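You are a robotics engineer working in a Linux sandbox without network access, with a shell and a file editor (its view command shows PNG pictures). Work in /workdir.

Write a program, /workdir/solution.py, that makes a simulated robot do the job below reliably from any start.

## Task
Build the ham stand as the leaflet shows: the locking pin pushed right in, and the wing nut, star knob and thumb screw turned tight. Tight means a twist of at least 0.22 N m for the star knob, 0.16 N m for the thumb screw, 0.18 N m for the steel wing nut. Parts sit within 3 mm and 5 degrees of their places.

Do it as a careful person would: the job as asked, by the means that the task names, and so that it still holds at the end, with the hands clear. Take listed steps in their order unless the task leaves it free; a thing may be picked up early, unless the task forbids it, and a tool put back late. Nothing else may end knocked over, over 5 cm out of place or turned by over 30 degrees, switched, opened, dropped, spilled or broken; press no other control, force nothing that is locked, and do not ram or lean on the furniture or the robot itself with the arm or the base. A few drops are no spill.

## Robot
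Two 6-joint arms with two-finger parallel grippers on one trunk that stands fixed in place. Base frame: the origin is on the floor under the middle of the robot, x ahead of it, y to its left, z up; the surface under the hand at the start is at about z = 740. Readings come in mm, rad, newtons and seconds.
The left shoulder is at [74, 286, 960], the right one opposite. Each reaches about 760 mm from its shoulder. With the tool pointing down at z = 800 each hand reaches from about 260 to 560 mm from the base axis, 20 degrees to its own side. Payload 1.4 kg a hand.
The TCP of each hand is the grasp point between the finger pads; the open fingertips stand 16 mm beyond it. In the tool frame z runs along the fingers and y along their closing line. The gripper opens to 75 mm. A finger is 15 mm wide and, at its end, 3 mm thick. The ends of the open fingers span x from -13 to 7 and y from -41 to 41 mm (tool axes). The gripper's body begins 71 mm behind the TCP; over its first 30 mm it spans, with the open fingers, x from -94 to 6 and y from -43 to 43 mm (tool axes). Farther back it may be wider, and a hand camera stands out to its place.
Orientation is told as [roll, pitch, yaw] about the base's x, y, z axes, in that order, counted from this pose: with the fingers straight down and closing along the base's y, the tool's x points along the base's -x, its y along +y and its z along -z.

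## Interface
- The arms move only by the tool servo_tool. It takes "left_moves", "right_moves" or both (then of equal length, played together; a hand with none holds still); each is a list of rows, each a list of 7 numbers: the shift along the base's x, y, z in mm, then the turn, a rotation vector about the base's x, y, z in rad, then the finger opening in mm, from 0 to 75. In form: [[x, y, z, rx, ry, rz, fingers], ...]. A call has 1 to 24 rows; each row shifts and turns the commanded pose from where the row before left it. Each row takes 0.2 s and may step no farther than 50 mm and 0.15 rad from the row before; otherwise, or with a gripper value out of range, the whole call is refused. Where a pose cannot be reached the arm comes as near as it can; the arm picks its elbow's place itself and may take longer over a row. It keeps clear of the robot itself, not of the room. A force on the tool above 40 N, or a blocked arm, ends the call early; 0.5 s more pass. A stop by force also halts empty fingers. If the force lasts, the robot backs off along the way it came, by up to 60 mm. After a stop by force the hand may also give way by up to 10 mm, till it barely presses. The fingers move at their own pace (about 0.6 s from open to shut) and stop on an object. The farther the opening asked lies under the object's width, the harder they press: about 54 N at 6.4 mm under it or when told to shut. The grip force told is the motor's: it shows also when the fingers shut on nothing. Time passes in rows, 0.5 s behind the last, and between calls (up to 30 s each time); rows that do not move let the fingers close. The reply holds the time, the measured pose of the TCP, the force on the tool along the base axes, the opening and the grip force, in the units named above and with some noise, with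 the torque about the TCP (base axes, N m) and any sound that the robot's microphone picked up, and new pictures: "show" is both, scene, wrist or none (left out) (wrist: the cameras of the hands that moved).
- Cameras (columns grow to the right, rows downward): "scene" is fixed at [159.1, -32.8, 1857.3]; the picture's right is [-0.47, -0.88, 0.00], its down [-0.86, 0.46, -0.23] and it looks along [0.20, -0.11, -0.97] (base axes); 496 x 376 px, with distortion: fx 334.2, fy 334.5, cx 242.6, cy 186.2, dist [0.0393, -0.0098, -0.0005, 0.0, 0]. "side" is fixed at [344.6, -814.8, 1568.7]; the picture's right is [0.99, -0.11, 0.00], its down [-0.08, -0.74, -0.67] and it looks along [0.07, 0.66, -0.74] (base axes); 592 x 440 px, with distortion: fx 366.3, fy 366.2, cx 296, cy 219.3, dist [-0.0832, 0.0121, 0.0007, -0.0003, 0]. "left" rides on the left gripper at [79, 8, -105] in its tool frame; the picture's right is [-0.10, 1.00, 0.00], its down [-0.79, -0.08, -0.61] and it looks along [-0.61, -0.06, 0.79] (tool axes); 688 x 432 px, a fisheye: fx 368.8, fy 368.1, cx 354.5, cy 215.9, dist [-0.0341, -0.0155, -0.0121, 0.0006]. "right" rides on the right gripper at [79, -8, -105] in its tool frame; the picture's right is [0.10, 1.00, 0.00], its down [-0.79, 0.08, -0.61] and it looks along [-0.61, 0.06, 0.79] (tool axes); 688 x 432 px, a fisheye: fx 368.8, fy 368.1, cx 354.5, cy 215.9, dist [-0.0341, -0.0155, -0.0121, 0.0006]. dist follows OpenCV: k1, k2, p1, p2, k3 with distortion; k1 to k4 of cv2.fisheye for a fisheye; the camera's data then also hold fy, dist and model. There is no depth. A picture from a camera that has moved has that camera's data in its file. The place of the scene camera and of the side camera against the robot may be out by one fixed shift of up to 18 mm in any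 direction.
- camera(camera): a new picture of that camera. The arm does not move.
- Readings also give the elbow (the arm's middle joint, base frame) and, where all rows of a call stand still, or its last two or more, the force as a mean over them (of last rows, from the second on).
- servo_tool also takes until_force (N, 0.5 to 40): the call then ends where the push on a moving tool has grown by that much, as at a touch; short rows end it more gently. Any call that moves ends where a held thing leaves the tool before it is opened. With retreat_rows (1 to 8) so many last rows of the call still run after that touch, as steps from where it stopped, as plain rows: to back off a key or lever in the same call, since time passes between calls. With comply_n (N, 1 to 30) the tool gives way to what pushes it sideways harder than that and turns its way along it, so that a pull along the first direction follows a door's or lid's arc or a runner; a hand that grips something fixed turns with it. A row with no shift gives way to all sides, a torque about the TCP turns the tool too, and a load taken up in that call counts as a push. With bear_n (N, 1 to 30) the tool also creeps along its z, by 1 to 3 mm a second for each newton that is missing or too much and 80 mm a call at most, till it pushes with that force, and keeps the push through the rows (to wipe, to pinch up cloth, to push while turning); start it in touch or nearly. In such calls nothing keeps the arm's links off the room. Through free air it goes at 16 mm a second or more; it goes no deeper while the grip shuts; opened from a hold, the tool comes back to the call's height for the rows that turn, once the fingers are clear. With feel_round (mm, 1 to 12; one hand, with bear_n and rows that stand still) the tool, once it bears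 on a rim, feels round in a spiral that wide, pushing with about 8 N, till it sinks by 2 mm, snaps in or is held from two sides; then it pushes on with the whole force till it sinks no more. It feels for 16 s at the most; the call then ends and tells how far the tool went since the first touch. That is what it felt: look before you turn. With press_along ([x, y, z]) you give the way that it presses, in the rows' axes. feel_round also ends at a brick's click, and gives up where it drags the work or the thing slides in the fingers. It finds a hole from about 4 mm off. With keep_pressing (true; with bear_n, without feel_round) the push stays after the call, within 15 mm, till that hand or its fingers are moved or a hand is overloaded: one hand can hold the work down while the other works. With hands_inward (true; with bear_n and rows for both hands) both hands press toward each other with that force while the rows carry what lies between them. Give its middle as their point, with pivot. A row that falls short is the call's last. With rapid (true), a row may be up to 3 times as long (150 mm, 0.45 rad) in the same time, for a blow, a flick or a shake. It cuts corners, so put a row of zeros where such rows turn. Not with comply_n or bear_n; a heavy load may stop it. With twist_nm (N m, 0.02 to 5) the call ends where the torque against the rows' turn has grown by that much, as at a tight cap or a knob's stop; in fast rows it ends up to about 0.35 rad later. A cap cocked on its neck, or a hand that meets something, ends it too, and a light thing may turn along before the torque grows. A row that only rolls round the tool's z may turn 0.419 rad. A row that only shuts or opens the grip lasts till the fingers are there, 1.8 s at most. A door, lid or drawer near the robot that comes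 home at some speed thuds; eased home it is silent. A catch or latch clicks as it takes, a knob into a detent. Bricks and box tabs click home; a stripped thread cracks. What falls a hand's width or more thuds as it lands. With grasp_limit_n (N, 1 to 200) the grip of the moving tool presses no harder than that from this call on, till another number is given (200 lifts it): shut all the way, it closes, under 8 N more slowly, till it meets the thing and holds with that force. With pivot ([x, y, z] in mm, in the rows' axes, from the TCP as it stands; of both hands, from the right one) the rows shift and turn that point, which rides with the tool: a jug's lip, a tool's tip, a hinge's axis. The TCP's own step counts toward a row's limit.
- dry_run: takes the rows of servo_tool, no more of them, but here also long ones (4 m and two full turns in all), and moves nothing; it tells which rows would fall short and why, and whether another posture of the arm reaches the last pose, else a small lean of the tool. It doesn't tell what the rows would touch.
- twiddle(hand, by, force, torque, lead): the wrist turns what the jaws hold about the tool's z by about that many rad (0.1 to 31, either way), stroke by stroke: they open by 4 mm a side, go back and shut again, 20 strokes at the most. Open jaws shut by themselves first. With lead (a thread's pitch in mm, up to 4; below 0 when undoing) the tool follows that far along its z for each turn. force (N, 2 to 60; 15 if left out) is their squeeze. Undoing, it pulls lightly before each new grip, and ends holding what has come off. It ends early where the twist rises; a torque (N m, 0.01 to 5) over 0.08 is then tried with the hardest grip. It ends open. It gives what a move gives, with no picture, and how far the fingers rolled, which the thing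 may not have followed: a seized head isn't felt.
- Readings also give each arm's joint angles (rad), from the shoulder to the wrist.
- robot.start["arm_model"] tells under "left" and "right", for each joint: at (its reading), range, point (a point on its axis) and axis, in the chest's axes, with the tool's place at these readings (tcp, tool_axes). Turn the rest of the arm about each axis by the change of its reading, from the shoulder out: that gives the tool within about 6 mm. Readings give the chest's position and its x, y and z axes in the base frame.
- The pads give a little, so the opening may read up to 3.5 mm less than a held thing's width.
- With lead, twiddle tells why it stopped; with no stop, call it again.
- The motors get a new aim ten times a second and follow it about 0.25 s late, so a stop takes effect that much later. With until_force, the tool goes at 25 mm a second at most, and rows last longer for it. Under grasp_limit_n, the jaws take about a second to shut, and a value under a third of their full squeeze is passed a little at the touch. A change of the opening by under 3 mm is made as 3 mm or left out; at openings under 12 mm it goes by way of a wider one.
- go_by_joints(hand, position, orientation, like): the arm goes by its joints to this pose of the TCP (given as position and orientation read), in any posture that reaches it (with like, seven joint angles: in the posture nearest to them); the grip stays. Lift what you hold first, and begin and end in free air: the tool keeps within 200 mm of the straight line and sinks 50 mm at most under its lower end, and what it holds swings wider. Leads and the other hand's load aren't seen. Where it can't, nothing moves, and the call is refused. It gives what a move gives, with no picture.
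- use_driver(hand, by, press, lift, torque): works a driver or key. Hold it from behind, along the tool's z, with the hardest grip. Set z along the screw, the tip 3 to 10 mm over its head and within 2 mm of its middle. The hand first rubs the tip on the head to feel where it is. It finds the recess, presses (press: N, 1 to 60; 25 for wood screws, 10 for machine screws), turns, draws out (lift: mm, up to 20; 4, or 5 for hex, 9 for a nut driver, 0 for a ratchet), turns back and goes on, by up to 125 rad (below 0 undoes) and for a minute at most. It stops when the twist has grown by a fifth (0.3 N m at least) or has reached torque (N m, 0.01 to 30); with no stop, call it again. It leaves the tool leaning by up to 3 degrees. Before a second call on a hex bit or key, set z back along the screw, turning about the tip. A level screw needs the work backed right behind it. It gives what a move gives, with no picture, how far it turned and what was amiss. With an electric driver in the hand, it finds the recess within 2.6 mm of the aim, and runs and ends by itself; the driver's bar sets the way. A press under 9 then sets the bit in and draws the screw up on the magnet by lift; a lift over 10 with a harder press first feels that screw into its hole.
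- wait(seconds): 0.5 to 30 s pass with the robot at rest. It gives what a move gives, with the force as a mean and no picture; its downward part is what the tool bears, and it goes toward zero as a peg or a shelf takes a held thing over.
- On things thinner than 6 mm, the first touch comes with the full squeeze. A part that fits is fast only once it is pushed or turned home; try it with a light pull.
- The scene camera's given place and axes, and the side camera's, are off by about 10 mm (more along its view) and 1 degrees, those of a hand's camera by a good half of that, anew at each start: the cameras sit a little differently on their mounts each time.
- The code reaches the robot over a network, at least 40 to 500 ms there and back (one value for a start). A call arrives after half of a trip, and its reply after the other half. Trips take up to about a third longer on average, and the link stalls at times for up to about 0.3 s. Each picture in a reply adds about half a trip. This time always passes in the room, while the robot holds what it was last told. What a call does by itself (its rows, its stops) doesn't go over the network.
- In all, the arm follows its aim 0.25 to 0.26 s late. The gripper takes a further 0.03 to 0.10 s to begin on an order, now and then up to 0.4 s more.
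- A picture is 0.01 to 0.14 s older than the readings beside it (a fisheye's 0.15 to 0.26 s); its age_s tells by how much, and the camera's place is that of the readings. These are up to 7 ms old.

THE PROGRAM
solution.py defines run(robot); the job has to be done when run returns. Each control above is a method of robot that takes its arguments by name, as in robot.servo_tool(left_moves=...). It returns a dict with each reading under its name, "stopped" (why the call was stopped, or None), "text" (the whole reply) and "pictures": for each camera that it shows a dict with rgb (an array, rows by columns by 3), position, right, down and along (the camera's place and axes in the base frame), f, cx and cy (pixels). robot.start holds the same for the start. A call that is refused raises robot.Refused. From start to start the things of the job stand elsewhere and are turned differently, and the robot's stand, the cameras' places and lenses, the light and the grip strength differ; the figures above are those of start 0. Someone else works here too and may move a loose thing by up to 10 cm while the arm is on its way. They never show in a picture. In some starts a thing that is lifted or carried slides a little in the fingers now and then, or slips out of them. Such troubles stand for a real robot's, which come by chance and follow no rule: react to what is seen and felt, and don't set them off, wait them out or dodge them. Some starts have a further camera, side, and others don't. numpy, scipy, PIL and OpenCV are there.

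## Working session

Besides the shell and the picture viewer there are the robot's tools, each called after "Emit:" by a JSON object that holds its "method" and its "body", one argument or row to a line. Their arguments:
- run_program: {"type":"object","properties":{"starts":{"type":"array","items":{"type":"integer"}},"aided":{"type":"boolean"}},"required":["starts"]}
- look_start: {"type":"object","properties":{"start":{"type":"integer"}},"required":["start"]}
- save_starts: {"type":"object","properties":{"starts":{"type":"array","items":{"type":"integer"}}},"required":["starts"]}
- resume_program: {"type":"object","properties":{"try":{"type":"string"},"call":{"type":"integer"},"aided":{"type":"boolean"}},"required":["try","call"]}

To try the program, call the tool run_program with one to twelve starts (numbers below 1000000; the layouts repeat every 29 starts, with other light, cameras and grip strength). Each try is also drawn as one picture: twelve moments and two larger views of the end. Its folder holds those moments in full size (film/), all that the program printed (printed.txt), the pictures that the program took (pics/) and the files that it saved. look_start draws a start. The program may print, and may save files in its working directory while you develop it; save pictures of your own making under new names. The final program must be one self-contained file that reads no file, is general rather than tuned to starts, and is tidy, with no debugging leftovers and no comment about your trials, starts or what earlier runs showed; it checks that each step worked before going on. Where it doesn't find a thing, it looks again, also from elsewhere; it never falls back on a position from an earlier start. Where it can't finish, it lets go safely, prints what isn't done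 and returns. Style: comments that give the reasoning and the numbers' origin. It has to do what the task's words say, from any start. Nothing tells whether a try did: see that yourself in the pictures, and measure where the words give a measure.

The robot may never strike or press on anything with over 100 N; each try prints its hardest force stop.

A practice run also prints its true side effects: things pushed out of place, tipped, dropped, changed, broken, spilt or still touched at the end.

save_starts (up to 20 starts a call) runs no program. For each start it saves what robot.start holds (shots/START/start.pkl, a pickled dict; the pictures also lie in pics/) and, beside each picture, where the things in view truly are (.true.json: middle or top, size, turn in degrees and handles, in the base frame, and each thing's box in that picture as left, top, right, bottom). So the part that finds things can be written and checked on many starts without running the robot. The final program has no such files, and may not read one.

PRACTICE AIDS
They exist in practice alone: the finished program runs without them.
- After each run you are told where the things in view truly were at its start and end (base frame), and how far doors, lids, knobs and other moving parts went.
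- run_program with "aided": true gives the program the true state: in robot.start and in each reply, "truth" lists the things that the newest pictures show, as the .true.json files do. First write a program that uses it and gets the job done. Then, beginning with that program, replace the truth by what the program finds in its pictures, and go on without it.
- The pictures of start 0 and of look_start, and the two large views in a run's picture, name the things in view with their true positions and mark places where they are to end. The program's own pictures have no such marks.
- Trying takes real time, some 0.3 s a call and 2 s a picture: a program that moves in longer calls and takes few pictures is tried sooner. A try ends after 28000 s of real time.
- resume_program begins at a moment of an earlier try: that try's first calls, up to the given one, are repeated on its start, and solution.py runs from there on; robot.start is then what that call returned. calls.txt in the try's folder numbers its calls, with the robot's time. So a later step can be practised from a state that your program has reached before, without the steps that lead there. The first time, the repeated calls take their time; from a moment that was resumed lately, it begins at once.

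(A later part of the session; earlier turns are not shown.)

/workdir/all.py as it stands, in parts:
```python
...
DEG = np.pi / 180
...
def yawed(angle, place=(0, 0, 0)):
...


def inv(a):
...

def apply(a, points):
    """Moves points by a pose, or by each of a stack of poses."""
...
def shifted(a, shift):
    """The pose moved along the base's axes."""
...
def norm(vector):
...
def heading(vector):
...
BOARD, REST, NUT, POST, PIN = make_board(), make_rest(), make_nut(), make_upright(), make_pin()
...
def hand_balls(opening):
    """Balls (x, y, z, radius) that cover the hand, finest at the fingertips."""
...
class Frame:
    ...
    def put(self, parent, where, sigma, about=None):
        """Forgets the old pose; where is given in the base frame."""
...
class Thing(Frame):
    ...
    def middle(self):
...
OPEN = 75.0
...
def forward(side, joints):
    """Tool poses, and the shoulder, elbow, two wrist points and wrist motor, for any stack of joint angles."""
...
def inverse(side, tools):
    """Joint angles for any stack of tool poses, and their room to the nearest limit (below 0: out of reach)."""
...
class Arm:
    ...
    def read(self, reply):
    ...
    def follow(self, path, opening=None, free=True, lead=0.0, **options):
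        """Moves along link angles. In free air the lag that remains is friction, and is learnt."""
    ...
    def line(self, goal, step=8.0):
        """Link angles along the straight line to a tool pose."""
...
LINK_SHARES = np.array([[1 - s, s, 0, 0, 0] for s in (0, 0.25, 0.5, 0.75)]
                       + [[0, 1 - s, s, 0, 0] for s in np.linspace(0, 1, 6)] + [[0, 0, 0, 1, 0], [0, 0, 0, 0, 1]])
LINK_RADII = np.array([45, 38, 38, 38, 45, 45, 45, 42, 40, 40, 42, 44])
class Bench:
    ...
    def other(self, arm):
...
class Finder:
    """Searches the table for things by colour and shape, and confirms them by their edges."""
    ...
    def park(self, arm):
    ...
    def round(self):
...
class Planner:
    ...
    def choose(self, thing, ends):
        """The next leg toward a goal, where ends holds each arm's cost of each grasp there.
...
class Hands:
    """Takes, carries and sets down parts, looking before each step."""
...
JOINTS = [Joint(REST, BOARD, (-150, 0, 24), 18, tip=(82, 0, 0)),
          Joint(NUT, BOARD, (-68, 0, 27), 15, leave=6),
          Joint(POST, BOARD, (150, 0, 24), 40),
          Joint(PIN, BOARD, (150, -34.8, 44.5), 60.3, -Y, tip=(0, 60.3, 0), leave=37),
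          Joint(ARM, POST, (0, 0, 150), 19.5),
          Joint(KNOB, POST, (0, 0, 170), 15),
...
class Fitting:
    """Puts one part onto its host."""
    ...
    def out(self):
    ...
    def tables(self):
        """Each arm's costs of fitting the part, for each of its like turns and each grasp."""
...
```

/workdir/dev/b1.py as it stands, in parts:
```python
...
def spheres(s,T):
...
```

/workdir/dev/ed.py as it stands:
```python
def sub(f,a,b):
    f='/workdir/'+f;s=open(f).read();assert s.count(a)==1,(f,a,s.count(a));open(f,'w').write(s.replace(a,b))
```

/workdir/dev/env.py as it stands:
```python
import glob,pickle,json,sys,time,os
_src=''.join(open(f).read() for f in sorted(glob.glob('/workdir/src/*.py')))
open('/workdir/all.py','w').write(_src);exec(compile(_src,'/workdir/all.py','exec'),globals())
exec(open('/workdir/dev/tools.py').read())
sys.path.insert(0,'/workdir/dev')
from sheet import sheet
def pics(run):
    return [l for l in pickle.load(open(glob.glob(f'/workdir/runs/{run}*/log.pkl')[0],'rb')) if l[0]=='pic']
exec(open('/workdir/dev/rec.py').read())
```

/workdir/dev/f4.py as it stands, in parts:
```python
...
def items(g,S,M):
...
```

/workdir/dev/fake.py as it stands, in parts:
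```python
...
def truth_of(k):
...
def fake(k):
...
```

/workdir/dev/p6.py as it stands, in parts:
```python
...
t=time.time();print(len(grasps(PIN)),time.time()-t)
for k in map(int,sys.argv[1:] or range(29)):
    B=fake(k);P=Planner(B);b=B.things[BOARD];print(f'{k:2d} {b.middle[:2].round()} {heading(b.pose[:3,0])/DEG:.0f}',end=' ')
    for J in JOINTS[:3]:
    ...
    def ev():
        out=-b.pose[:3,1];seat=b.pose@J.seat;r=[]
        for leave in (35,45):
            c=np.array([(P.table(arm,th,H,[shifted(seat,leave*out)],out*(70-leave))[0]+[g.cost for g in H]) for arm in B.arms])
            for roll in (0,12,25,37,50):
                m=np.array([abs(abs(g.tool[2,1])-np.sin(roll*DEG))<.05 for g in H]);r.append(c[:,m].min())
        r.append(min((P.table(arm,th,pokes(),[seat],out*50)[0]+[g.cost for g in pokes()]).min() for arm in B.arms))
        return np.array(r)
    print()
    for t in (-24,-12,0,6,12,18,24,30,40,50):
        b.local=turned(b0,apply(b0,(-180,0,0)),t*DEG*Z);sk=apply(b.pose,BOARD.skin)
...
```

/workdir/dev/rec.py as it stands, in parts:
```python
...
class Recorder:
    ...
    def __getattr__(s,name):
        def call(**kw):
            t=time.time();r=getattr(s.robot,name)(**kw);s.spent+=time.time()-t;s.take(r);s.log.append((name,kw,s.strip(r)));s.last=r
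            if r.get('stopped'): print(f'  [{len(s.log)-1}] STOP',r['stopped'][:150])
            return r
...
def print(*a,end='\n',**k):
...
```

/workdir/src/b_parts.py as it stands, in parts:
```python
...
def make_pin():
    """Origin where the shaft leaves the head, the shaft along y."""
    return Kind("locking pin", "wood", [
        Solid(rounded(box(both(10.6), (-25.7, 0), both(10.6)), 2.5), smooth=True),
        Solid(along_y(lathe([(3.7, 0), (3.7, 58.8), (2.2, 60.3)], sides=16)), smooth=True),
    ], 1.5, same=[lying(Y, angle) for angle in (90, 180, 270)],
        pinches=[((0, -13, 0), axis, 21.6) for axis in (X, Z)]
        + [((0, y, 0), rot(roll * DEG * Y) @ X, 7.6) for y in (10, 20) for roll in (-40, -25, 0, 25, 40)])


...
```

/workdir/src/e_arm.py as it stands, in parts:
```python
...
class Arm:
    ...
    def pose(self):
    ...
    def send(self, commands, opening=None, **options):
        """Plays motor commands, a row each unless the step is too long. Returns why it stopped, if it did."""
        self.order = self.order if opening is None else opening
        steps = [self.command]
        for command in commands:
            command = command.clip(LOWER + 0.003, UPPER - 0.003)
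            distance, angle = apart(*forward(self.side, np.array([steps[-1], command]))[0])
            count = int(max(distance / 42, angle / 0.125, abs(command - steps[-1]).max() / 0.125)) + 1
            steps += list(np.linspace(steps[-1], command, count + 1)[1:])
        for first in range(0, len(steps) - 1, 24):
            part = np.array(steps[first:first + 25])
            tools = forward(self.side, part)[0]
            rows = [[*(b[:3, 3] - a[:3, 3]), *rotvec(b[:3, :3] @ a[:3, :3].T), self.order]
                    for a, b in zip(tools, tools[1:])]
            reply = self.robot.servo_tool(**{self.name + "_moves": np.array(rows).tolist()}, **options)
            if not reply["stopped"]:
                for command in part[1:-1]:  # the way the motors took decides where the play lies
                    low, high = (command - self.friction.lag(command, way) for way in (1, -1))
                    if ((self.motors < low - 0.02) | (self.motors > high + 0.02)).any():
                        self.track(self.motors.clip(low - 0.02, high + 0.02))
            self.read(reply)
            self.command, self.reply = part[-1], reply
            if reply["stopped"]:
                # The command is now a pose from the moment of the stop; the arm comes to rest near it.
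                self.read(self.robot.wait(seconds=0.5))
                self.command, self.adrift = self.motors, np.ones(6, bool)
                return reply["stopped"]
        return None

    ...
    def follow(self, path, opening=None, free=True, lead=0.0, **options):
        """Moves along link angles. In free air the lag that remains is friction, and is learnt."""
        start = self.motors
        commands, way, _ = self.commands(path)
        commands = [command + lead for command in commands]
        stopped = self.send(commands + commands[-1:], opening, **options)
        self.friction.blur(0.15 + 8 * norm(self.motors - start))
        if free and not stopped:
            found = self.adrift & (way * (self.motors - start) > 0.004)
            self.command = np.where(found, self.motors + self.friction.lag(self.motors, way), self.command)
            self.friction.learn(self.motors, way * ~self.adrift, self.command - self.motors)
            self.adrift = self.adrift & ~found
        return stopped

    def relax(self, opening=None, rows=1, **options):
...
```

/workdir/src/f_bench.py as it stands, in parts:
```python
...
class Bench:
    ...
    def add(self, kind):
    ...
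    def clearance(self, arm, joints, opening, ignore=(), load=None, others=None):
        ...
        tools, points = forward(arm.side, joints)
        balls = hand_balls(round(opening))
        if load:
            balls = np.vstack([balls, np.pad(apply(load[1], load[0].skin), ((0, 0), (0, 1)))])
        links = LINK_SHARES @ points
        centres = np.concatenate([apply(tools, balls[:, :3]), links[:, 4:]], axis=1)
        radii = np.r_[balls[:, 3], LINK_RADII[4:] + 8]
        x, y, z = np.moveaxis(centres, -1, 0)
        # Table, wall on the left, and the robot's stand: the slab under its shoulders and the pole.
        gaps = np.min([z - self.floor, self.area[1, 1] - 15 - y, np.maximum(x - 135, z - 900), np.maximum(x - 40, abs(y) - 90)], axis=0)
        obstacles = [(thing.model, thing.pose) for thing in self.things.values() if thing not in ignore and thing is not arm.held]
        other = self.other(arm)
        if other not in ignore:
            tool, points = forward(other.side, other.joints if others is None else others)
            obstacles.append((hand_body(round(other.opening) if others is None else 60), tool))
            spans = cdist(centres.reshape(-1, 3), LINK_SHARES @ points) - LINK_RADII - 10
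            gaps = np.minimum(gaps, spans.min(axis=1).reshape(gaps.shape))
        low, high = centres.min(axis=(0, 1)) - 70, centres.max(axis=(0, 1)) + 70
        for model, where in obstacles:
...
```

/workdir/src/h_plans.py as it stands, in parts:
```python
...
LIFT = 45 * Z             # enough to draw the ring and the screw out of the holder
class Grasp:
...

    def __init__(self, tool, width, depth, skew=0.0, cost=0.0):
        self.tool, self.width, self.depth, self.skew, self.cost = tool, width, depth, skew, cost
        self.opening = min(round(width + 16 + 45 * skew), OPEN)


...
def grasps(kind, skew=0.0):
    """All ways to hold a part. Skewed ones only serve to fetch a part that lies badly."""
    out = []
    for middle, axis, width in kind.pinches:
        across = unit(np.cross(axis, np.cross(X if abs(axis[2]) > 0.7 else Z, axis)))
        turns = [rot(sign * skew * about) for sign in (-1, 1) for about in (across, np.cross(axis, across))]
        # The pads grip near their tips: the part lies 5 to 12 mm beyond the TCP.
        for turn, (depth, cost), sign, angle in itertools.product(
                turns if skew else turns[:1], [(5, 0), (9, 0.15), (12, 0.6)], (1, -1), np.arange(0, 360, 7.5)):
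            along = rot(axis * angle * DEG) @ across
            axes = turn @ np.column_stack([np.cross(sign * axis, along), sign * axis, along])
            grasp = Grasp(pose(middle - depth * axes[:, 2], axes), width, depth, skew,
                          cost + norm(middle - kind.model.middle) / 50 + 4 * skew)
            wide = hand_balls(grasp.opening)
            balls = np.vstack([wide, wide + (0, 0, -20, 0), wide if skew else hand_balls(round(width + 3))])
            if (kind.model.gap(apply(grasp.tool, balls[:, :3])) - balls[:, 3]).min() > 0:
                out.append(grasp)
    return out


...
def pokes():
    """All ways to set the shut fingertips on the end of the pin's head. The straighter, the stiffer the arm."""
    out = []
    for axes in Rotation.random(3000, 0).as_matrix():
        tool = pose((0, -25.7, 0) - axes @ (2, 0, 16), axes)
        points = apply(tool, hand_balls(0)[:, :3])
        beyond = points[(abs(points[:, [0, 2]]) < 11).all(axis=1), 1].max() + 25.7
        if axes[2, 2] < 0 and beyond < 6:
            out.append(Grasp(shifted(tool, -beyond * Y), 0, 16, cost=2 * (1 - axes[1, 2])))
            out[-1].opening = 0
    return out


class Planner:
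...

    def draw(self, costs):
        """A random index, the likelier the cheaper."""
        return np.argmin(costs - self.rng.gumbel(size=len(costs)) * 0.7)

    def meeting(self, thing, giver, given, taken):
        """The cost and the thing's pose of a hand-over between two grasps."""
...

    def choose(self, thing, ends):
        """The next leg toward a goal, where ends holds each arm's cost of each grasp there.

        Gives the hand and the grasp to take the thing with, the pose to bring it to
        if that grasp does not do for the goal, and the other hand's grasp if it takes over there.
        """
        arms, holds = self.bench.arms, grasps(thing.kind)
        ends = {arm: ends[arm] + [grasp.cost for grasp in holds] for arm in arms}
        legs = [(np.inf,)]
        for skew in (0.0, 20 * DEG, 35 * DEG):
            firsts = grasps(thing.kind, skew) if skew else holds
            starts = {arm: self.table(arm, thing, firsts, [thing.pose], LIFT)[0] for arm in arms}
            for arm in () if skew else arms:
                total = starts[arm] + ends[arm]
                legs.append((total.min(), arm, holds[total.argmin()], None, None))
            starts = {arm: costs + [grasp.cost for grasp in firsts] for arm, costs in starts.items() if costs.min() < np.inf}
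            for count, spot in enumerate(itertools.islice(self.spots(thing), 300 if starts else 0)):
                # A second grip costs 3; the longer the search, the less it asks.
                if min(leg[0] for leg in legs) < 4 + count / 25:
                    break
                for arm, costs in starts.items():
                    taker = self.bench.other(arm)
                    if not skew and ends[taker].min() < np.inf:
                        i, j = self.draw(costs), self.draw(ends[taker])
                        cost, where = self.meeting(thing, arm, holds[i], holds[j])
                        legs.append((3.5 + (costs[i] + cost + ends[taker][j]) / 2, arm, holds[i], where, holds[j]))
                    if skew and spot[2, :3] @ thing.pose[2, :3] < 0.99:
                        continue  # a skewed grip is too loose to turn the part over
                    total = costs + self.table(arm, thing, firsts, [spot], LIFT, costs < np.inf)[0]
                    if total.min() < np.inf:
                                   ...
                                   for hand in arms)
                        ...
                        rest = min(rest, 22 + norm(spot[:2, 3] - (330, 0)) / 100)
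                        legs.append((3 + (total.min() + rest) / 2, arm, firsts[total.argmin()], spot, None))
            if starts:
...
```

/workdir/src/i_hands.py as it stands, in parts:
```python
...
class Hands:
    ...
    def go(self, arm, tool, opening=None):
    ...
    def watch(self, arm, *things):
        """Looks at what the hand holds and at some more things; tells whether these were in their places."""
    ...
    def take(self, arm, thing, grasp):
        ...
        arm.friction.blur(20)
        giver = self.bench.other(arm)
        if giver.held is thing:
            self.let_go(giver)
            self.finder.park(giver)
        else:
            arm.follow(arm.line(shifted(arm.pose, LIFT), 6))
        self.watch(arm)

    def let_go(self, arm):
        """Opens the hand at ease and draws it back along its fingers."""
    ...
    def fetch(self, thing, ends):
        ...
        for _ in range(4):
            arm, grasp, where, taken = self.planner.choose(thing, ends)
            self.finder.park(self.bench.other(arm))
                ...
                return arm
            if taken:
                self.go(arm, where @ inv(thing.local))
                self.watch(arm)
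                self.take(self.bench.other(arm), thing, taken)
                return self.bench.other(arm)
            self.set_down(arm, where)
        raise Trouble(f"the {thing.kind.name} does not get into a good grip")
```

```bash
cd /workdir/dev; cat > b2.py <<'E'
from b1 import *
from scipy.optimize import least_squares
S=[spheres(s,T) for s,T,_ in Bd];c=np.array([x[0] for x in S]);r0=S[0][1];b=S[0][2]
SF=[spheres(s,T) for s,T in Fr];cf=np.array([x[0] for x in SF])
grp=np.where(b[:,1]==999,5+b[:,0].astype(int),np.where(b[:,2]>-45,0,np.where(b[:,2]>-60,1,np.where(b[:,2]==-80,2,np.where(b[:,0]==-44,3,4)))))
def sd(c,p):
    d=np.stack([c[...,0]-p[0],abs(c[...,1])-p[1],np.maximum(c[...,2]-p[2],p[3]-c[...,2])],-1)
    return np.linalg.norm(d.clip(0),axis=-1)+d.max(-1).clip(max=0)
def g(c,p): return sd(c,p)-r0-p[4:][grp]
f=lambda p:np.r_[g(c,p).min(1),g(cf,p).min(1).clip(max=0),p[4:]*.2]
p=least_squares(f,np.r_[155,400,900,820,np.zeros(13)],loss='soft_l1',f_scale=4).x;print(p.round(1));G=g(c,p);e=G.min(1);print(np.percentile(e,[0,2,5,25,50,75,95,98,100]).round(1),np.bincount(grp[G.argmin(1)]))
for i in np.r_[np.argsort(e)[:14],np.argsort(e)[-14:]]:
    k=G[i].argmin();s,T,sh=Bd[i];print(round(e[i]),s,b[k].round(),c[i,k].round(),T[:3,3].round(),(-T[0,:3]).round(2),sh)
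E
python b2.py
```

```text
Counter({"the arm would meet the robot's body": 431, 'the arm would meet the other arm': 5, 'joint 4 at its end (1 is at the shoulder)': 3}) 420 486
[197.6 458.4 892.  764.2 -33.5 -35.2 -39.7 -48.2 -41.7   0.    0.   -0.   -0.  -15.  -38.6 -59.6 -61.4]
[-15.8 -10.   -6.9  -1.2   0.5   3.8  19.1  36.8  68.8] [134  59  55  12 147   0   0   0   0   1   1   9   2]
-16 1 [  86.   -8. -113.] [161. 127. 853.] [284.  89. 793.] [ 0.39 -0.53 -0.75] 4.0
-15 1 [  86.   -8. -113.] [162. 119. 851.] [220.   2. 794.] [ 0.25 -0.93 -0.26] 12.0
-13 1 [  86.   -8. -113.] [164.   2. 840.] [ 210. -113.  769.] [ 0.28 -0.95 -0.13] 12.0
-12 1 [  86.   -8. -113.] [ 165. -111.  837.] [ 240. -212.  771.] [ 0.44 -0.85 -0.27] 12.0
-11 -1 [  86.    8. -113.] [ 162. -286.  860.] [ 190. -186.  763.] [0.58 0.78 0.25] 12.0
-11 -1 [  86.    8. -113.] [ 162. -165.  860.] [207. -44. 801.] [0.47 0.88 0.02] 7.0
-11 1 [  86.   -8. -113.] [166.   9. 844.] [ 234. -114.  870.] [ 0.41 -0.88 -0.22] 4.0
-11 -1 [  86.    8. -113.] [ 166. -324.  857.] [ 284. -305.  780.] [ 0.78  0.47 -0.42] 4.0
-10 1 [  86.   -8. -113.] [167.  58. 808.] [209. -76. 831.] [ 0.26 -0.96 -0.11] 9.0
-10 -1 [  86.    8. -113.] [ 166. -173.  861.] [236. -61. 810.] [ 0.61  0.78 -0.1 ] 6.0
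-10 1 [  86.   -8. -113.] [164. -26. 862.] [ 210. -156.  827.] [ 0.18 -0.96 -0.2 ] 10.0
-9 -1 [  86.    8. -113.] [ 168. -278.  858.] [ 188. -145.  813.] [0.64 0.68 0.36] 8.0
-9 1 [  86.   -8. -113.] [154. -63. 863.] [ 190. -200.  861.] [-0.09 -0.94 -0.32] 12.0
-8 -1 [  86.    8. -113.] [ 168. -181.  836.] [209. -60. 774.] [0.76 0.6  0.26] 9.0
26 1 [  86.    8. -113.] [119. 257. 897.] [255. 296. 883.] [ 0.58  0.35 -0.74] 5.0
26 -1 [  86.    8. -113.] [ 112. -343.  897.] [ 230. -421.  881.] [ 0.78 -0.4  -0.47] 12.0
30 1 [  7.  35. -41.] [195. 288. 840.] [210. 237. 830.] [0.94 0.33 0.08] 11.0
30 1 [  7.  22. -10.] [195. 284. 882.] [207. 266. 870.] [ 0.97  0.18 -0.16] 7.0
36 -1 [  7. -35. -41.] [ 202. -406.  889.] [ 224. -389.  843.] [ 0.91 -0.4  -0.05] 4.0
37 -1 [  86.    8. -113.] [ 112. -324.  909.] [ 250. -292.  893.] [ 0.65  0.28 -0.7 ] 10.0
38 1 [  7. -35. -41.] [200. 183. 898.] [240. 209. 872.] [ 0.74 -0.55 -0.39] 10.0
39 -1 [  86.   -8. -113.] [ 131. -282.  910.] [ 260. -275.  849.] [ 0.88 -0.14 -0.46] 10.0
39 -1 [-10. -28. -80.] [ 213. -396.  903.] [ 256. -340.  855.] [ 0.76 -0.45 -0.48] 6.0
42 -1 [  86.    8. -113.] [ 128. -239.  914.] [ 257. -291.  887.] [ 0.85 -0.12 -0.5 ] 7.0
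46 -1 [  7.  26. -20.] [ 211. -254.  893.] [ 224. -264.  864.] [ 0.98  0.14 -0.11] 4.0
47 -1 [  7.  26. -20.] [ 205. -158.  905.] [ 235. -171.  896.] [ 0.64  0.6  -0.49] 5.0
64 -1 [  7. -21.  -3.] [ 228. -372.  899.] [ 240. -353.  895.] [ 0.95 -0.22 -0.22] 13.0
69 -1 [  0. -32. -57.] [ 240. -311.  903.] [ 250. -259.  864.] [ 0.98  0.   -0.18] 10.0
```

```bash
cd /workdir/dev; cat > b2.py <<'E'
from b1 import *
from scipy.optimize import least_squares
S=[spheres(s,T) for s,T,_ in Bd];c=np.array([x[0] for x in S]);r0=S[0][1];b=S[0][2]
SF=[spheres(s,T) for s,T in Fr];cf=np.array([x[0] for x in SF])
grp=np.where(b[:,1]==999,5+b[:,0].astype(int),np.where(b[:,2]>-45,0,np.where(b[:,2]>-60,1,np.where(b[:,2]==-80,2,np.where(b[:,0]==-44,3,4)))))
def bx(d): return np.linalg.norm(d.clip(0),axis=-1)+d.max(-1).clip(max=0)
def sd(c,p):
    return np.minimum(bx(np.stack([c[...,0]-p[0],abs(c[...,1])-p[1],np.maximum(c[...,2]-p[2],p[3]-c[...,2])],-1)),
       bx(np.stack([np.hypot(c[...,0]-60,abs(c[...,1])-300)-p[4],c[...,2]-p[5],880-c[...,2]],-1)))
def g(c,p): return sd(c,p)-r0-p[6:][grp]
def own(s,T,c):
    L=LINK_SHARES@forward(s,inverse(s,T)[0])[1];n=len(hand_balls(30));return (cdist(c[:n],L[:8])-r0[:n,None]-LINK_RADII[:8]).min()+10
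O=np.array([own(s,T,cc) for (s,T,_),cc in zip(Bd,c)]);k=O>45;print('own',np.percentile(O,[0,1,5,10,25]).round(),k.sum())
f=lambda p:np.r_[g(c[k],p).min(1),g(cf,p).min(1).clip(max=0),p[7:]*.3,p[6]*30]
p=least_squares(f,np.r_[160,400,900,820,60,960,np.zeros(13)],loss='soft_l1',f_scale=4).x;print(p.round(1));G=g(c,p);e=G.min(1);print(np.percentile(e,[0,2,5,25,50,75,95,98,100]).round(1),np.bincount(grp[G.argmin(1)]))
for i in np.r_[np.argsort(e)[:5],np.argsort(e)[-26:]]:
    k=G[i].argmin();s,T,sh=Bd[i];print(round(e[i]),round(O[i]),s,b[k].round(),c[i,k].round(),T[:3,3].round(),(-T[0,:3]).round(2),inverse(s,T)[0].round(1))
E
python b2.py
```

```text
Counter({"the arm would meet the robot's body": 431, 'the arm would meet the other arm': 5, 'joint 4 at its end (1 is at the shoulder)': 3}) 420 486
own [-10.   2.  11.  24.  70.] 347
[164.9 425.9 853.8 792.6  40.5 998.3  -0.   -0.7  -7.   -6.6  -8.3   0.   -0.   -0.    0.    0.   -0.  -18.  -16.9]
[-15.   -9.   -6.   -0.8   1.1   4.1  14.4  22.6  34.9] [125  64  38  15 161   0   0   0   0   0   2  12   3]
-15 126 1 [  86.   -8. -113.] [162. 119. 851.] [220.   2. 794.] [ 0.25 -0.93 -0.26] [ 1.1  0.3  2.4 -0.   1.6 -0.1]
-14 121 1 [  86.   -8. -113.] [164.   2. 840.] [ 210. -113.  769.] [ 0.28 -0.95 -0.13] [ 1.2  0.7  1.8  0.3  1.6 -0. ]
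-13 106 1 [  86.   -8. -113.] [161. 127. 853.] [284.  89. 793.] [ 0.39 -0.53 -0.75] [1.2 0.7 2.  0.5 2.5 0.1]
-13 111 1 [  86.   -8. -113.] [ 165. -111.  837.] [ 240. -212.  771.] [ 0.44 -0.85 -0.27] [1.3 1.  1.1 0.6 1.7 0.2]
-11 121 1 [  86.   -8. -113.] [166.   9. 844.] [ 234. -114.  870.] [ 0.41 -0.88 -0.22] [ 1.1  0.3  2.4 -0.7  1.3  0.2]
13 9 1 [  7. -20.   3.] [175. 367. 863.] [190. 368. 878.] [ 0.65 -0.6  -0.47] [ 0.5 -0.7  2.9  0.8  2.3 -0.4]
13 28 1 [ 7. 17. 16.] [170. 221. 866.] [167. 229. 889.] [ 0.81 -0.58  0.07] [-0.4  0.2  2.5  1.3  0.6 -1.6]
14 25 -1 [-18.  20.   3.] [ 171. -253.  866.] [ 195. -247.  878.] [-0.68  0.63 -0.38] [ 1.2 -0.5  2.7  0.9  2.  -1.2]
14 74 1 [  86.    8. -113.] [100. 188. 880.] [216. 122. 831.] [ 0.88 -0.29 -0.37] [ 0.7 -0.3  2.8  0.   1.5  0.5]
14 25 -1 [  86.    8. -113.] [ 112. -343.  897.] [ 230. -421.  881.] [ 0.78 -0.4  -0.47] [-0.2 -0.8  2.9  0.3  2.1 -0.1]
15 7 -1 [ -44.    0. -145.] [ 134. -301. 1028.] [ 200. -268.  896.] [ 0.57 -0.53 -0.63] [-0.  -1.3  2.8  0.9  1.5  0.7]
16 38 -1 [  86.   -8. -113.] [ 118. -256.  882.] [ 228. -180.  834.] [ 0.93  0.23 -0.28] [ 0.1 -0.3  2.8  0.1  1.   0.1]
17 22 -1 [  86.    8. -113.] [ 129. -315.  914.] [ 265. -290.  881.] [ 0.51  0.33 -0.79] [ 0.9 -0.3  2.9  0.1  2.6 -0.3]
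18 -3 -1 [  86.    8. -113.] [ 126. -327.  945.] [ 224. -264.  864.] [ 0.98  0.14 -0.11] [-0.3 -0.1  2.5  0.8  0.9 -0.4]
19 6 -1 [  86.    8. -113.] [ 130. -285.  960.] [ 244. -251.  882.] [ 0.28  0.59 -0.76] [ 1.1 -0.   2.7  0.5  2.6 -0.2]
19 2 1 [  86.   -8. -113.] [129. 280. 935.] [209. 181. 871.] [ 0.75 -0.65 -0.09] [ 0.3 -0.4  2.6  0.6  1.1 -0.3]
20 3 -1 [  0.  32. -57.] [ 120. -264.  941.] [ 168. -272.  898.] [-0.16  0.93 -0.32] [ 1.2 -0.5  2.6  1.1  2.  -0.6]
20 32 -1 [  86.   -8. -113.] [ 119. -257.  887.] [ 215. -159.  848.] [ 0.79  0.54 -0.28] [ 0.4 -0.5  2.8  0.2  1.1  0. ]
20 28 1 [  86.    8. -113.] [119. 257. 897.] [255. 296. 883.] [ 0.58  0.35 -0.74] [-0.  -1.   2.9  0.4  1.7  0.4]
21 19 -1 [  86.   -8. -113.] [ 131. -282.  910.] [ 260. -275.  849.] [ 0.88 -0.14 -0.46] [-0.1 -0.4  2.7  0.4  1.3  0.2]
22 42 -1 [  86.   -8. -113.] [ 122. -250.  888.] [ 254. -211.  852.] [ 0.83 -0.2  -0.53] [-0.4  0.   3.  -0.3  0.5  0.5]
22 4 -1 [  86.    8. -113.] [ 135. -311.  981.] [ 240. -353.  895.] [ 0.95 -0.22 -0.22] [-0.2 -0.4  2.5  0.8  1.7  0. ]
23 8 1 [  86.    8. -113.] [136. 305. 931.] [210. 237. 830.] [0.94 0.33 0.08] [-0.3  0.3  2.5  0.7  0.9 -0.1]
24 6 1 [  86.    8. -113.] [104. 237. 963.] [207. 266. 870.] [ 0.97  0.18 -0.16] [ 0.4 -0.3  2.5  0.9  1.8  0.5]
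26 16 1 [ 7. 17. 16.] [182. 202. 873.] [200. 207. 889.] [0.8  0.58 0.15] [-0.2  0.2  2.4  1.   0.8  0.1]
28 15 -1 [  86.   -8. -113.] [ 133. -334.  926.] [ 256. -340.  855.] [ 0.76 -0.45 -0.48] [-0.7 -0.1  2.6  0.5  0.9 -0. ]
29 16 -1 [  86.   -8. -113.] [ 126. -251.  924.] [ 257. -291.  887.] [ 0.85 -0.12 -0.5 ] [ 0.7 -0.2  2.5  0.7  2.5  0.6]
31 11 -1 [  86.   -8. -113.] [ 137. -333.  941.] [ 224. -389.  843.] [ 0.91 -0.4  -0.05] [-0.3 -0.1  2.5  0.6  1.8  0.1]
32 11 -1 [  86.   -8. -113.] [ 145. -306.  949.] [ 250. -259.  864.] [ 0.98  0.   -0.18] [-0.1 -0.2  2.5  0.7  1.1 -0.1]
33 11 1 [  86.   -8. -113.] [128. 247. 951.] [240. 209. 872.] [ 0.74 -0.55 -0.39] [ 0.7 -0.3  2.5  0.6  1.9  0. ]
35 13 -1 [  86.   -8. -113.] [ 130. -247.  955.] [ 235. -171.  896.] [ 0.64  0.6  -0.49] [ 0.8 -0.5  2.6  0.6  1.8  0.1]
```

```bash
cd /workdir; python - <<'E'
import sys;sys.path.insert(0,'dev')
from ed import sub
sub('src/f_bench.py','''        # Table, wall on the left, and the robot's stand: the slab under its shoulders and the pole.
        gaps = np.min([z - self.floor, self.area[1, 1] - 15 - y, np.maximum(x - 135, z - 900), np.maximum(x - 40, abs(y) - 90)], axis=0)
''','''        # The controller keeps the hand off the robot's stand, going by the motors' angles. Dry runs
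        # show what it avoids: the slab under the shoulders, the arms' feet and the pole.
        palm = apply(forward(arm.side, joints - arm.errors[:6])[0] - tools, [(0, 0, -90)])
        u, v, w = np.moveaxis(centres + palm, -1, 0)
        gaps = np.min([z - self.floor, self.area[1, 1] - 15 - y,  # the table, and the wall on its left
                       np.maximum(u - 169, w - 862), np.maximum(np.hypot(u - 60, abs(v) - 300) - 68, w - 1000),
                       np.maximum(u - 40, abs(v) - 90)], axis=0)
''')
sub('src/e_arm.py','''            if not reply["stopped"]:
''','''            stopped = reply["stopped"] or next((name for name in reply if "out of reach" in name), None)
            if not stopped:
''')
sub('src/e_arm.py','''            if reply["stopped"]:
''','''            if stopped:
''')
sub('src/e_arm.py','''                return reply["stopped"]
''','''                return stopped
''')
sub('dev/rec.py','''            if r.get('stopped'): print''','''            if 'out of reach' in r['text']: print(f'  [{len(s.log)-1}] SHORT',[x[-80:] for x in r['text'].splitlines() if 'out of reach' in x])
            if r.get('stopped'): print''')
E
cat > dev/p7.py <<'E'
from fake import *
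for k in map(int,sys.argv[1:] or range(29)):
    B=fake(k);F=Finder(B);H=Hands(F);P=H.planner;b=B.things[BOARD];line=f'{k:2d} {b.middle[:2].round()} {heading(b.pose[:3,0])/DEG:.0f} '
    for J in JOINTS:
        if J.kind not in B.things: line+='| ?';B.add(J.kind)
        else:
            W=Fitting(H,J);T=W.tables();line+=f'|{J.kind.name[-4:]} '
            if min(c.min() for c in T.values())==np.inf: line+='NOGOAL'
            else:
                try:
                    arm,g,where,taken=P.choose(W.thing,{a:c.min(axis=0) for a,c in T.items()})
                    line+=f'{arm.name[0]}{"" if where is None else "H" if taken else "S"}{"k" if g.skew else ""}{P.cost:.1f}'
                except Trouble: line+='NOSTART'
        host=B.things[J.host];B.things[J.kind].put(host,host.pose@J.seat,np.ones(6)*.01)
    print(line,flush=True)
E
cd dev; export OMP_NUM_THREADS=1; (python p7.py $(seq 0 14) > /tmp/a.txt & python p7.py $(seq 15 28) > /tmp/b.txt; wait); cat /tmp/a.txt /tmp/b.txt
```

```text
 0 [ 494. -150.] -87 |rest lS4.9| nut lS5.1|ight lS4.2| pin r2.2| arm r4.1|knob r1.3|ring r1.6|crew NOSTART
 1 [565. -37.] -84 |rest rS4.8| nut l2.2|ight l2.7| pin rS5.1| arm rH5.0|knob r1.2|ring l1.3|crew lS5.0
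 2 [384. -56.] -94 |rest l2.4| nut rS5.3|ight l0.5| pin rS7.2| arm r1.7|knob r1.1|ring l1.2|crew l4.4
 3 [419. -87.] -89 |rest l1.9| nut rS5.1|ight lS3.9| pin rS5.4| arm rSk5.4|knob r1.1|ring l1.6|crew l2.3
 4 [510. -70.] -90 |rest rS4.8| nut rS5.1|ight l2.0| pin lH5.2| arm rS5.1|knob r1.2|ring l1.3|crew NOSTART
 5 [485. -23.] -89 |rest l2.2| nut lS5.2|ight r0.6| pin l3.3| arm r1.9|knob r1.2|ring l1.1|crew lSk7.4
 6 [410.  30.] -90 |rest l2.3| nut lS5.5|ight l0.6| pin rS15.1| arm r1.7|knob r1.1|ring l1.1|crew l2.1
 7 [478. -80.] 97 |rest r2.2| nut rS5.6|ight l0.8| pin rS14.9| arm r2.3|knob r1.2|ring l1.1|crew l2.1
 8 [ 367. -169.] -91 |rest l2.0| nut lS15.8|ight l1.3| pin rS15.3| arm rSk6.2|knob r1.2|ring r1.5|crew lH5.0
 9 [377.  24.] -88 |rest lS5.0| nut rS16.3|ight l0.4| pin rS15.5| arm r1.6|knob r1.1|ring l1.1|crew l1.3
10 [ 538. -127.] -92 |rest lS4.7| nut lS5.2|ight lS4.4| pin rS5.0| arm rH5.1|knob r1.1|ring lH5.1|crew lSk7.6
11 [561.  24.] -90 |rest lS5.1| nut r2.4|ight r0.8| pin r2.0| arm rH4.7|knob r1.1|ring l1.0|crew l1.9
12 [475. -35.] -85 |rest l2.0| nut rS5.3|ight l0.8| pin rH5.0| arm r2.0|knob r1.2|ring l1.3|crew lSk6.6
13 [483. -39.] -101 |rest l1.7| nut rS5.1|ight l0.8| pin r2.1| arm r1.6|knob r1.1|ring l1.1|crew lH5.3
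14 [ 520. -104.] -91 |rest lS5.0| nut r2.4|ight r0.5| pin r2.1| arm r3.3|knob r1.2|ring l1.3|crew l2.1
15 [586. -65.] 88 |rest r2.0| nut rS5.7|ight lS3.8| pin NOGOAL| arm rH5.3|knob l1.6|ring l1.1|crew l1.9
16 [460. -20.] -90 |rest l1.9| nut lS5.5|ight l0.7| pin r2.3| arm r2.2|knob r1.1|ring l1.1|crew lS5.4
17 [508. -23.] -92 |rest l2.2| nut l2.3|ight l1.4| pin l2.3| arm rSk5.6|knob r1.1|ring l1.2|crew l1.9
18 [ 465. -157.] -90 |rest l2.5| nut lS5.2|ight r0.8| pin rH5.4| arm r2.1|knob r1.1|ring l2.6|crew rSk7.5
19 [ 337. -146.] -94 |rest l2.1| nut rS16.1|ight l1.6| pin NOGOAL| arm r1.4|knob r1.2|ring r1.2|crew r1.1
20 [474. -22.] -99 |rest l2.3| nut rS5.2|ight l0.7| pin rS4.8| arm r1.6|knob r1.1|ring l1.1|crew lSk7.0
21 [ 484. -108.] -91 |rest r4.4| nut lS5.1|ight lS4.3| pin r2.1| arm r2.2|knob r1.1|ring l1.7|crew lS5.1
22 [427. -17.] 92 |rest l3.1| nut rS5.1|ight l0.5| pin rS5.4| arm rS5.0|knob r1.4|ring l1.0|crew l2.0
23 [457.  -8.] 75 |rest l1.7| nut lS5.2|ight l0.5| pin NOGOAL| arm rH5.0|knob rS4.1|ring l1.0|crew lS5.3
24 [ 460. -139.] -87 |rest l2.5| nut rS5.3|ight r0.9| pin lS5.1| arm r2.0|knob r1.2|ring lH4.9|crew r1.8
25 [465. -85.] -90 |rest l2.4| nut rS5.1|ight lS3.6| pin r2.2| arm r1.8|knob r1.3|ring l1.2|crew l3.0
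26 [ 425. -153.] -92 |rest l2.1| nut rS5.4|ight r2.5| pin rS5.5| arm r1.6|knob r1.1|ring r1.2|crew lSk7.4
27 [ 465. -112.] -90 |rest lS4.8| nut lS5.6|ight r0.5| pin r2.4| arm r2.1|knob r1.1|ring l1.5|crew NOSTART
28 [415. -30.] -94 |rest lS4.9| nut lSk6.1|ight l0.7| pin lS6.9| arm r1.7|knob r1.1|ring l1.1|crew l3.4
```

```bash
cd /workdir; python - <<'E'
import sys;sys.path.insert(0,'dev')
from ed import sub
sub('src/h_plans.py','''skew=0.0, cost=0.0):
        self.tool, self.width, self.depth, self.skew, self.cost = tool, width, depth, skew, cost
        self.opening = min(round(width + 16 + 45 * skew), OPEN)''','''play, skew=0.0, cost=0.0):
        self.tool, self.width, self.depth, self.skew, self.cost = tool, width, depth, skew, cost
        self.opening = min(round(width + play + 45 * skew), OPEN)''')
sub('src/h_plans.py','''        for turn, (depth, cost), sign, angle in itertools.product(
                turns if skew else turns[:1], [(5, 0), (9, 0.15), (12, 0.6)], (1, -1), np.arange(0, 360, 7.5)):''','''        depths = [(5, 16, 0), (9, 16, 0.15), (12, 16 if width > 10 else 8, 0.6)]
        for turn, (depth, play, cost), sign, angle in itertools.product(
                turns if skew else turns[:1], depths, (1, -1), np.arange(0, 360, 7.5)):''')
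sub('src/h_plans.py','axes), width, depth, skew,','axes), width, depth, play, skew,')
sub('src/h_plans.py','''0, 16, cost=2 * (1 - axes[1, 2])))
            out[-1].opening = 0''','''0, 16, 0, cost=2 * (1 - axes[1, 2])))''')
E
cd dev; sed -i 's/for leave in (35,45):/for leave in (37,):/; s/for roll in (0,12,25,37,50)/for roll in (0,25,40)/; s/(-24,-12,0,6,12,18,24,30,40,50)/(-12,0,6,12,18,24,30,40)/' p6.py; export OMP_NUM_THREADS=1; (python p6.py 2 6 8 9 19 > /tmp/a.txt & python p6.py 7 15 22 23 28 > /tmp/b.txt; wait); cat /tmp/a.txt /tmp/b.txt; python - <<'E'
from fake import *
for k in range(29):
    T=truth_of(k);t=T['thumb screw'];h=T['pine holder'];print(k,t['centre'],t['yaw'],t['tilt'],t['foot_top_z'],'in holder',apply(inv(yawed(h['yaw']*DEG,h['centre'])),t['centre']).round(),end=' ; ' if k%2==0 else '\n')
E
```

```text
1960 2.7716872692108154
 2 [384. -56.] -94 
      0 [inf inf 3.  1.7] 22 wooden arm xmin 290.0
      6 [inf inf 1.2 1.4] 25 holder xmin 316.0
      12 [0.7 0.6 0.7 1.2] 17 holder xmin 315.0
      18 [0.6 0.7 0.7 0.8] 4 leaflet xmin 314.0
 6 [410.  30.] -90 
      -12 [inf 2.4 inf 1.9] 26 thumb screw xmin 253.0
      0 [inf inf 1.2 1.2] 32 wooden arm xmin 330.0
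      6 [0.5 0.6 0.7 0.9] 24 holder xmin 328.0
      12 [0.5 0.6 0.7 0.7] 17 holder xmin 328.0
      18 [0.5 0.6 0.7 0.6] 11 holder xmin 328.0
      24 [0.5 0.6 0.7 0.6] 5 holder xmin 329.0
      30 [0.4 0.6 0.7 0.5] -1 holder xmin 331.0
      40 [0.4 0.6 0.7 0.5] -5 holder xmin 336.0
 8 [ 367. -169.] -91 
      0 [inf inf 1.1 1.9] 32 locking pin xmin 284.0
      6 [inf inf 1.1 1.5] 16 leaflet xmin 289.0
 9 [377.  24.] -88 
      0 [inf inf 2.3 1.4] 32 wooden arm xmin 290.0
      6 [1.4 3.2 1.  1.1] 33 wooden arm xmin 289.0
      12 [0.6 0.6 0.7 1. ] 39 wooden arm xmin 288.0
      18 [0.5 0.6 0.7 0.7] 35 wooden arm xmin 289.0
      24 [0.5 0.6 0.8 0.6] 31 wooden arm xmin 290.0
      30 [0.4 0.6 0.7 0.5] 33 wooden arm xmin 292.0
      40 [0.4 0.6 0.7 0.5] 43 holder xmin 298.0
19 [ 337. -146.] -94 
      6 [inf inf  1.  2.] 24 leaflet xmin 269.0
      12 [inf inf 0.9 1.5] -2 leaflet xmin 268.0
1960 2.5494635105133057
 7 [478. -80.] 97 
      -12 [inf inf  3. inf] 34 star knob xmin 418.0
      0 [inf 0.9 0.9 inf] 31 star knob xmin 374.0
      6 [inf 0.8 0.8 2.1] 28 star knob xmin 337.0
      12 [inf 0.8 0.7 1.8] 26 star knob xmin 301.0
      18 [inf 0.8 0.6 1.4] 24 star knob xmin 267.0
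      24 [1.4 0.8 0.6 1.1] 20 star knob xmin 236.0
      30 [1.  0.8 0.7 0.8] 17 star knob xmin 207.0
      40 [0.7 0.8 0.7 0.7] -2 locking pin xmin 167.0
15 [586. -65.] 88 
      6 [inf inf 3.1 inf] 41 wooden arm xmin 473.0
      12 [inf inf 1.9 inf] 47 wooden arm xmin 435.0
      18 [inf 0.9 0.7 inf] 24 thumb screw xmin 398.0
      24 [inf 0.8 0.6 2.1] 0 thumb screw xmin 363.0
      30 [inf 0.8 0.6 1.8] -1 thumb screw xmin 331.0
      40 [inf 0.8 0.6 1.1] -1 locking pin xmin 283.0
22 [427. -17.] 92 
      -12 [inf inf 2.7 inf] 3 holder xmin 351.0
      0 [inf 0.8 0.8 2.5] 33 star knob xmin 340.0
      6 [inf 0.8 0.8 1.9] 31 star knob xmin 301.0
      12 [inf 0.8 0.6 1.8] 30 star knob xmin 264.0
      18 [1.6 0.8 0.6 1.5] 29 star knob xmin 228.0
      24 [1.1 0.8 0.6 1.3] 25 star knob xmin 195.0
      30 [1.  0.8 0.7 0.9] 22 star knob xmin 164.0
      40 [0.9 0.8 0.6 0.7] 17 star knob xmin 120.0
23 [457.  -8.] 75 
      12 [inf inf 2.5 inf] 31 thumb screw xmin 329.0
      18 [inf inf 2.4 inf] 34 thumb screw xmin 311.0
      24 [inf 0.8 0.6 2.9] 37 thumb screw xmin 272.0
      30 [inf 0.8 0.6 1.7] 35 thumb screw xmin 235.0
      40 [1.1 0.9 0.7 1.2] 14 locking pin xmin 177.0
28 [415. -30.] -94 
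      -12 [inf inf 2.1 1.9] 33 locking pin xmin 246.0
      0 [inf inf 1.2 1.2] 39 locking pin xmin 321.0
      6 [0.6 0.6 0.7 1.1] 11 wooden arm xmin 347.0
      12 [0.6 0.6 0.7 0.7] -6 wooden arm xmin 346.0
      18 [0.5 0.6 0.7 0.6] -6 wooden arm xmin 345.0
      24 [0.5 0.6 0.7 0.6] -8 wooden arm xmin 346.0
      30 [0.4 0.6 0.7 0.5] -6 wooden arm xmin 347.0
      40 [0.4 0.6 0.7 0.5] -6 wooden arm xmin 351.0
0 [579.0, 156.0, 779.0] 29.0 0 [747.0, 812.0] in holder [59. 44. 17.] ; 1 [403.0, 143.0, 748.0] -71.0 90 [740.0, 756.0] in holder [ 214. -170.  -14.]
2 [552.0, 264.0, 748.0] -160.0 90 [740.0, 756.0] in holder [  1.  96. -14.] ; 3 [547.0, 155.0, 748.0] 176.0 90 [740.0, 756.0] in holder [107. 107. -14.]
4 [642.0, 63.0, 748.0] 29.0 90 [740.0, 756.0] in holder [241.  52. -14.] ; 5 [629.0, 115.0, 748.0] 134.0 90 [740.0, 756.0] in holder [254.  75. -14.]
6 [380.0, 298.0, 748.0] 157.0 90 [740.0, 756.0] in holder [  81. -120.  -14.] ; 7 [401.0, 215.0, 748.0] -169.0 90 [740.0, 756.0] in holder [  50. -134.  -14.]
8 [567.0, 116.0, 748.0] -101.0 90 [740.0, 756.0] in holder [141.  90. -14.] ; 9 [527.0, 310.0, 779.0] 159.0 4 [746.0, 812.0] in holder [100.  26.  17.]
10 [647.0, 149.0, 748.0] 27.0 90 [740.0, 756.0] in holder [107. 128. -14.] ; Traceback (most recent call last):
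  File "<stdin>", line 3, in <module>
KeyError: 'pine holder'
```

```bash
cd /workdir; python - <<'E'
import sys;sys.path.insert(0,'dev')
from ed import sub
sub('src/b_parts.py','for roll in (-40, -25, 0, 25, 40)])','for roll in (-36, -24, 0, 24, 36)])')
f='src/h_plans.py';s=open(f).read()
a=s.index('    def draw(self');b=s.index('    def choose(')
open('old/meeting.py','w').write(s)
s=s[:a]+s[b:]
a=s.index('                    taker = self.bench.other(arm)');b=s.index('                    if skew and spot[2')
s=s[:a]+s[b:]
s=s.replace('holds[total.argmin()], None, None))','holds[total.argmin()], None))').replace('spot, None))','spot))')
s=s.replace('''        Gives the hand and the grasp to take the thing with, the pose to bring it to
        if that grasp does not do for the goal, and the other hand's grasp if it takes over there.''','''        Gives the hand and the grasp to take the thing with, and where to set it down
        if that grasp does not do for the goal.''')
open(f,'w').write(s)
sub('src/i_hands.py','''        giver = self.bench.other(arm)
        if giver.held is thing:
            self.let_go(giver)
            self.finder.park(giver)
        else:
            arm.follow(arm.line(shifted(arm.pose, LIFT), 6))
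''','''        arm.follow(arm.line(shifted(arm.pose, LIFT), 6))
''')
sub('src/i_hands.py','''            if taken:
                self.go(arm, where @ inv(thing.local))
                self.watch(arm)
                self.take(self.bench.other(arm), thing, taken)
                return self.bench.other(arm)
''','')
sub('src/i_hands.py','where, taken = ','where = ')
sub('dev/p7.py','where,taken=','where=');sub('dev/p7.py','"H" if taken else "S"','"S"')
sub('dev/p6.py','(0,25,40)','(0,24,36)')
E
cd dev; export OMP_NUM_THREADS=1; (python p7.py $(seq 0 14) > /tmp/a.txt & python p7.py $(seq 15 28) > /tmp/b.txt; wait); cat /tmp/a.txt /tmp/b.txt; python p6.py 8 19; python top.py 4 27 10 5 0 21
```

```text
 0 [ 494. -150.] -87 |rest lS4.9| nut lS5.1|ight lS4.0| pin r2.2| arm r4.1|knob r1.3|ring r1.6|crew NOSTART
 1 [565. -37.] -84 |rest lS5.0| nut l2.2|ight l2.7| pin rS5.1| arm rS15.0|knob r1.2|ring l1.3|crew lS5.0
 2 [384. -56.] -94 |rest l2.4| nut lS5.5|ight l0.5| pin rS6.6| arm r1.7|knob r1.1|ring l1.2|crew l4.4
 3 [419. -87.] -89 |rest l1.9| nut lS5.3|ight lS3.9| pin rS5.1| arm rSk5.3|knob r1.1|ring l1.6|crew l2.3
 4 [510. -70.] -90 |rest lS5.0| nut rS5.2|ight l2.0| pin rS4.7| arm rS4.9|knob r1.2|ring l1.3|crew NOSTART
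 5 [485. -23.] -89 |rest l2.2| nut lS5.2|ight r0.6| pin l2.6| arm r1.9|knob r1.2|ring l1.1|crew lSk7.5
 6 [410.  30.] -90 |rest l2.3| nut lS5.5|ight l0.6| pin rS5.1| arm r1.7|knob r1.1|ring l1.1|crew l2.1
 7 [478. -80.] 97 |rest r2.2| nut rS5.1|ight l0.8| pin r2.9| arm r2.3|knob r1.2|ring l1.1|crew l2.1
 8 [ 367. -169.] -91 |rest l2.0| nut rS15.6|ight l1.3| pin rS5.4| arm rSk6.0|knob r1.2|ring r1.5|crew lS6.6
 9 [377.  24.] -88 |rest lS4.9| nut lS15.8|ight l0.4| pin rS7.2| arm r1.6|knob r1.1|ring l1.1|crew l1.3
10 [ 538. -127.] -92 |rest lS4.7| nut lS5.1|ight lS4.4| pin rS4.9| arm rS6.0|knob r1.1|ring NOSTART|crew lSk7.4
11 [561.  24.] -90 |rest lS4.9| nut r2.4|ight r0.8| pin r2.0| arm rS14.8|knob r1.1|ring l1.0|crew l1.9
12 [475. -35.] -85 |rest l2.0| nut lS5.4|ight l0.8| pin l2.6| arm r2.0|knob r1.2|ring l1.3|crew lSk6.5
13 [483. -39.] -101 |rest l1.7| nut rS5.3|ight l0.8| pin r2.1| arm r1.6|knob r1.1|ring l1.1|crew lS5.0
14 [ 520. -104.] -91 |rest lS5.1| nut r2.4|ight r0.5| pin r2.1| arm r3.3|knob r1.2|ring l1.3|crew l2.1
15 [586. -65.] 88 |rest r2.0| nut lS5.8|ight lS4.1| pin NOGOAL| arm rS15.0|knob l1.6|ring l1.1|crew l1.9
16 [460. -20.] -90 |rest l1.9| nut lS6.0|ight l0.7| pin r2.3| arm r2.2|knob r1.1|ring l1.1|crew lS5.4
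17 [508. -23.] -92 |rest l2.2| nut l2.3|ight l1.4| pin l2.3| arm rSk5.6|knob r1.1|ring l1.2|crew l1.9
18 [ 465. -157.] -90 |rest l2.5| nut lS5.4|ight r0.8| pin rS5.7| arm r2.1|knob r1.1|ring l2.6|crew rSk7.3
19 [ 337. -146.] -94 |rest l2.1| nut lS15.9|ight l1.6| pin NOGOAL| arm r1.4|knob r1.2|ring r1.2|crew r1.1
20 [474. -22.] -99 |rest l2.3| nut rS5.3|ight l0.7| pin rS5.1| arm r1.6|knob r1.1|ring l1.1|crew lSk7.0
21 [ 484. -108.] -91 |rest r4.4| nut lS5.1|ight lS4.1| pin r2.1| arm r2.2|knob r1.1|ring l1.7|crew lS5.1
22 [427. -17.] 92 |rest l3.1| nut rS5.2|ight l0.5| pin rS4.6| arm rS5.9|knob r1.4|ring l1.0|crew l2.0
23 [457.  -8.] 75 |rest l1.7| nut lS6.0|ight l0.5| pin NOGOAL| arm rS5.0|knob rS4.1|ring l1.0|crew lS5.0
24 [ 460. -139.] -87 |rest l2.5| nut lS5.4|ight r0.9| pin rS4.7| arm r2.0|knob r1.2|ring NOSTART|crew r1.8
25 [465. -85.] -90 |rest l2.4| nut lS6.1|ight lS3.7| pin r2.2| arm r1.8|knob r1.3|ring l1.2|crew l3.0
26 [ 425. -153.] -92 |rest l2.1| nut lS6.2|ight r2.5| pin rS5.1| arm r1.6|knob r1.1|ring r1.2|crew lSk7.3
27 [ 465. -112.] -90 |rest lS4.9| nut rS5.2|ight r0.5| pin r2.4| arm r2.1|knob r1.1|ring l1.5|crew NOSTART
28 [415. -30.] -94 |rest lS5.0| nut lSk6.1|ight l0.7| pin lS5.7| arm r1.7|knob r1.1|ring l1.1|crew l3.4
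1960 2.191925525665283
 8 [ 367. -169.] -91 
      0 [inf inf 1.2 1.9] 32 locking pin xmin 284.0
      6 [inf inf 1.5 1.5] 16 leaflet xmin 289.0
19 [ 337. -146.] -94 
      6 [inf inf  1.  2.] 24 leaflet xmin 269.0
      12 [inf inf 0.8 1.5] -2 leaflet xmin 268.0
```

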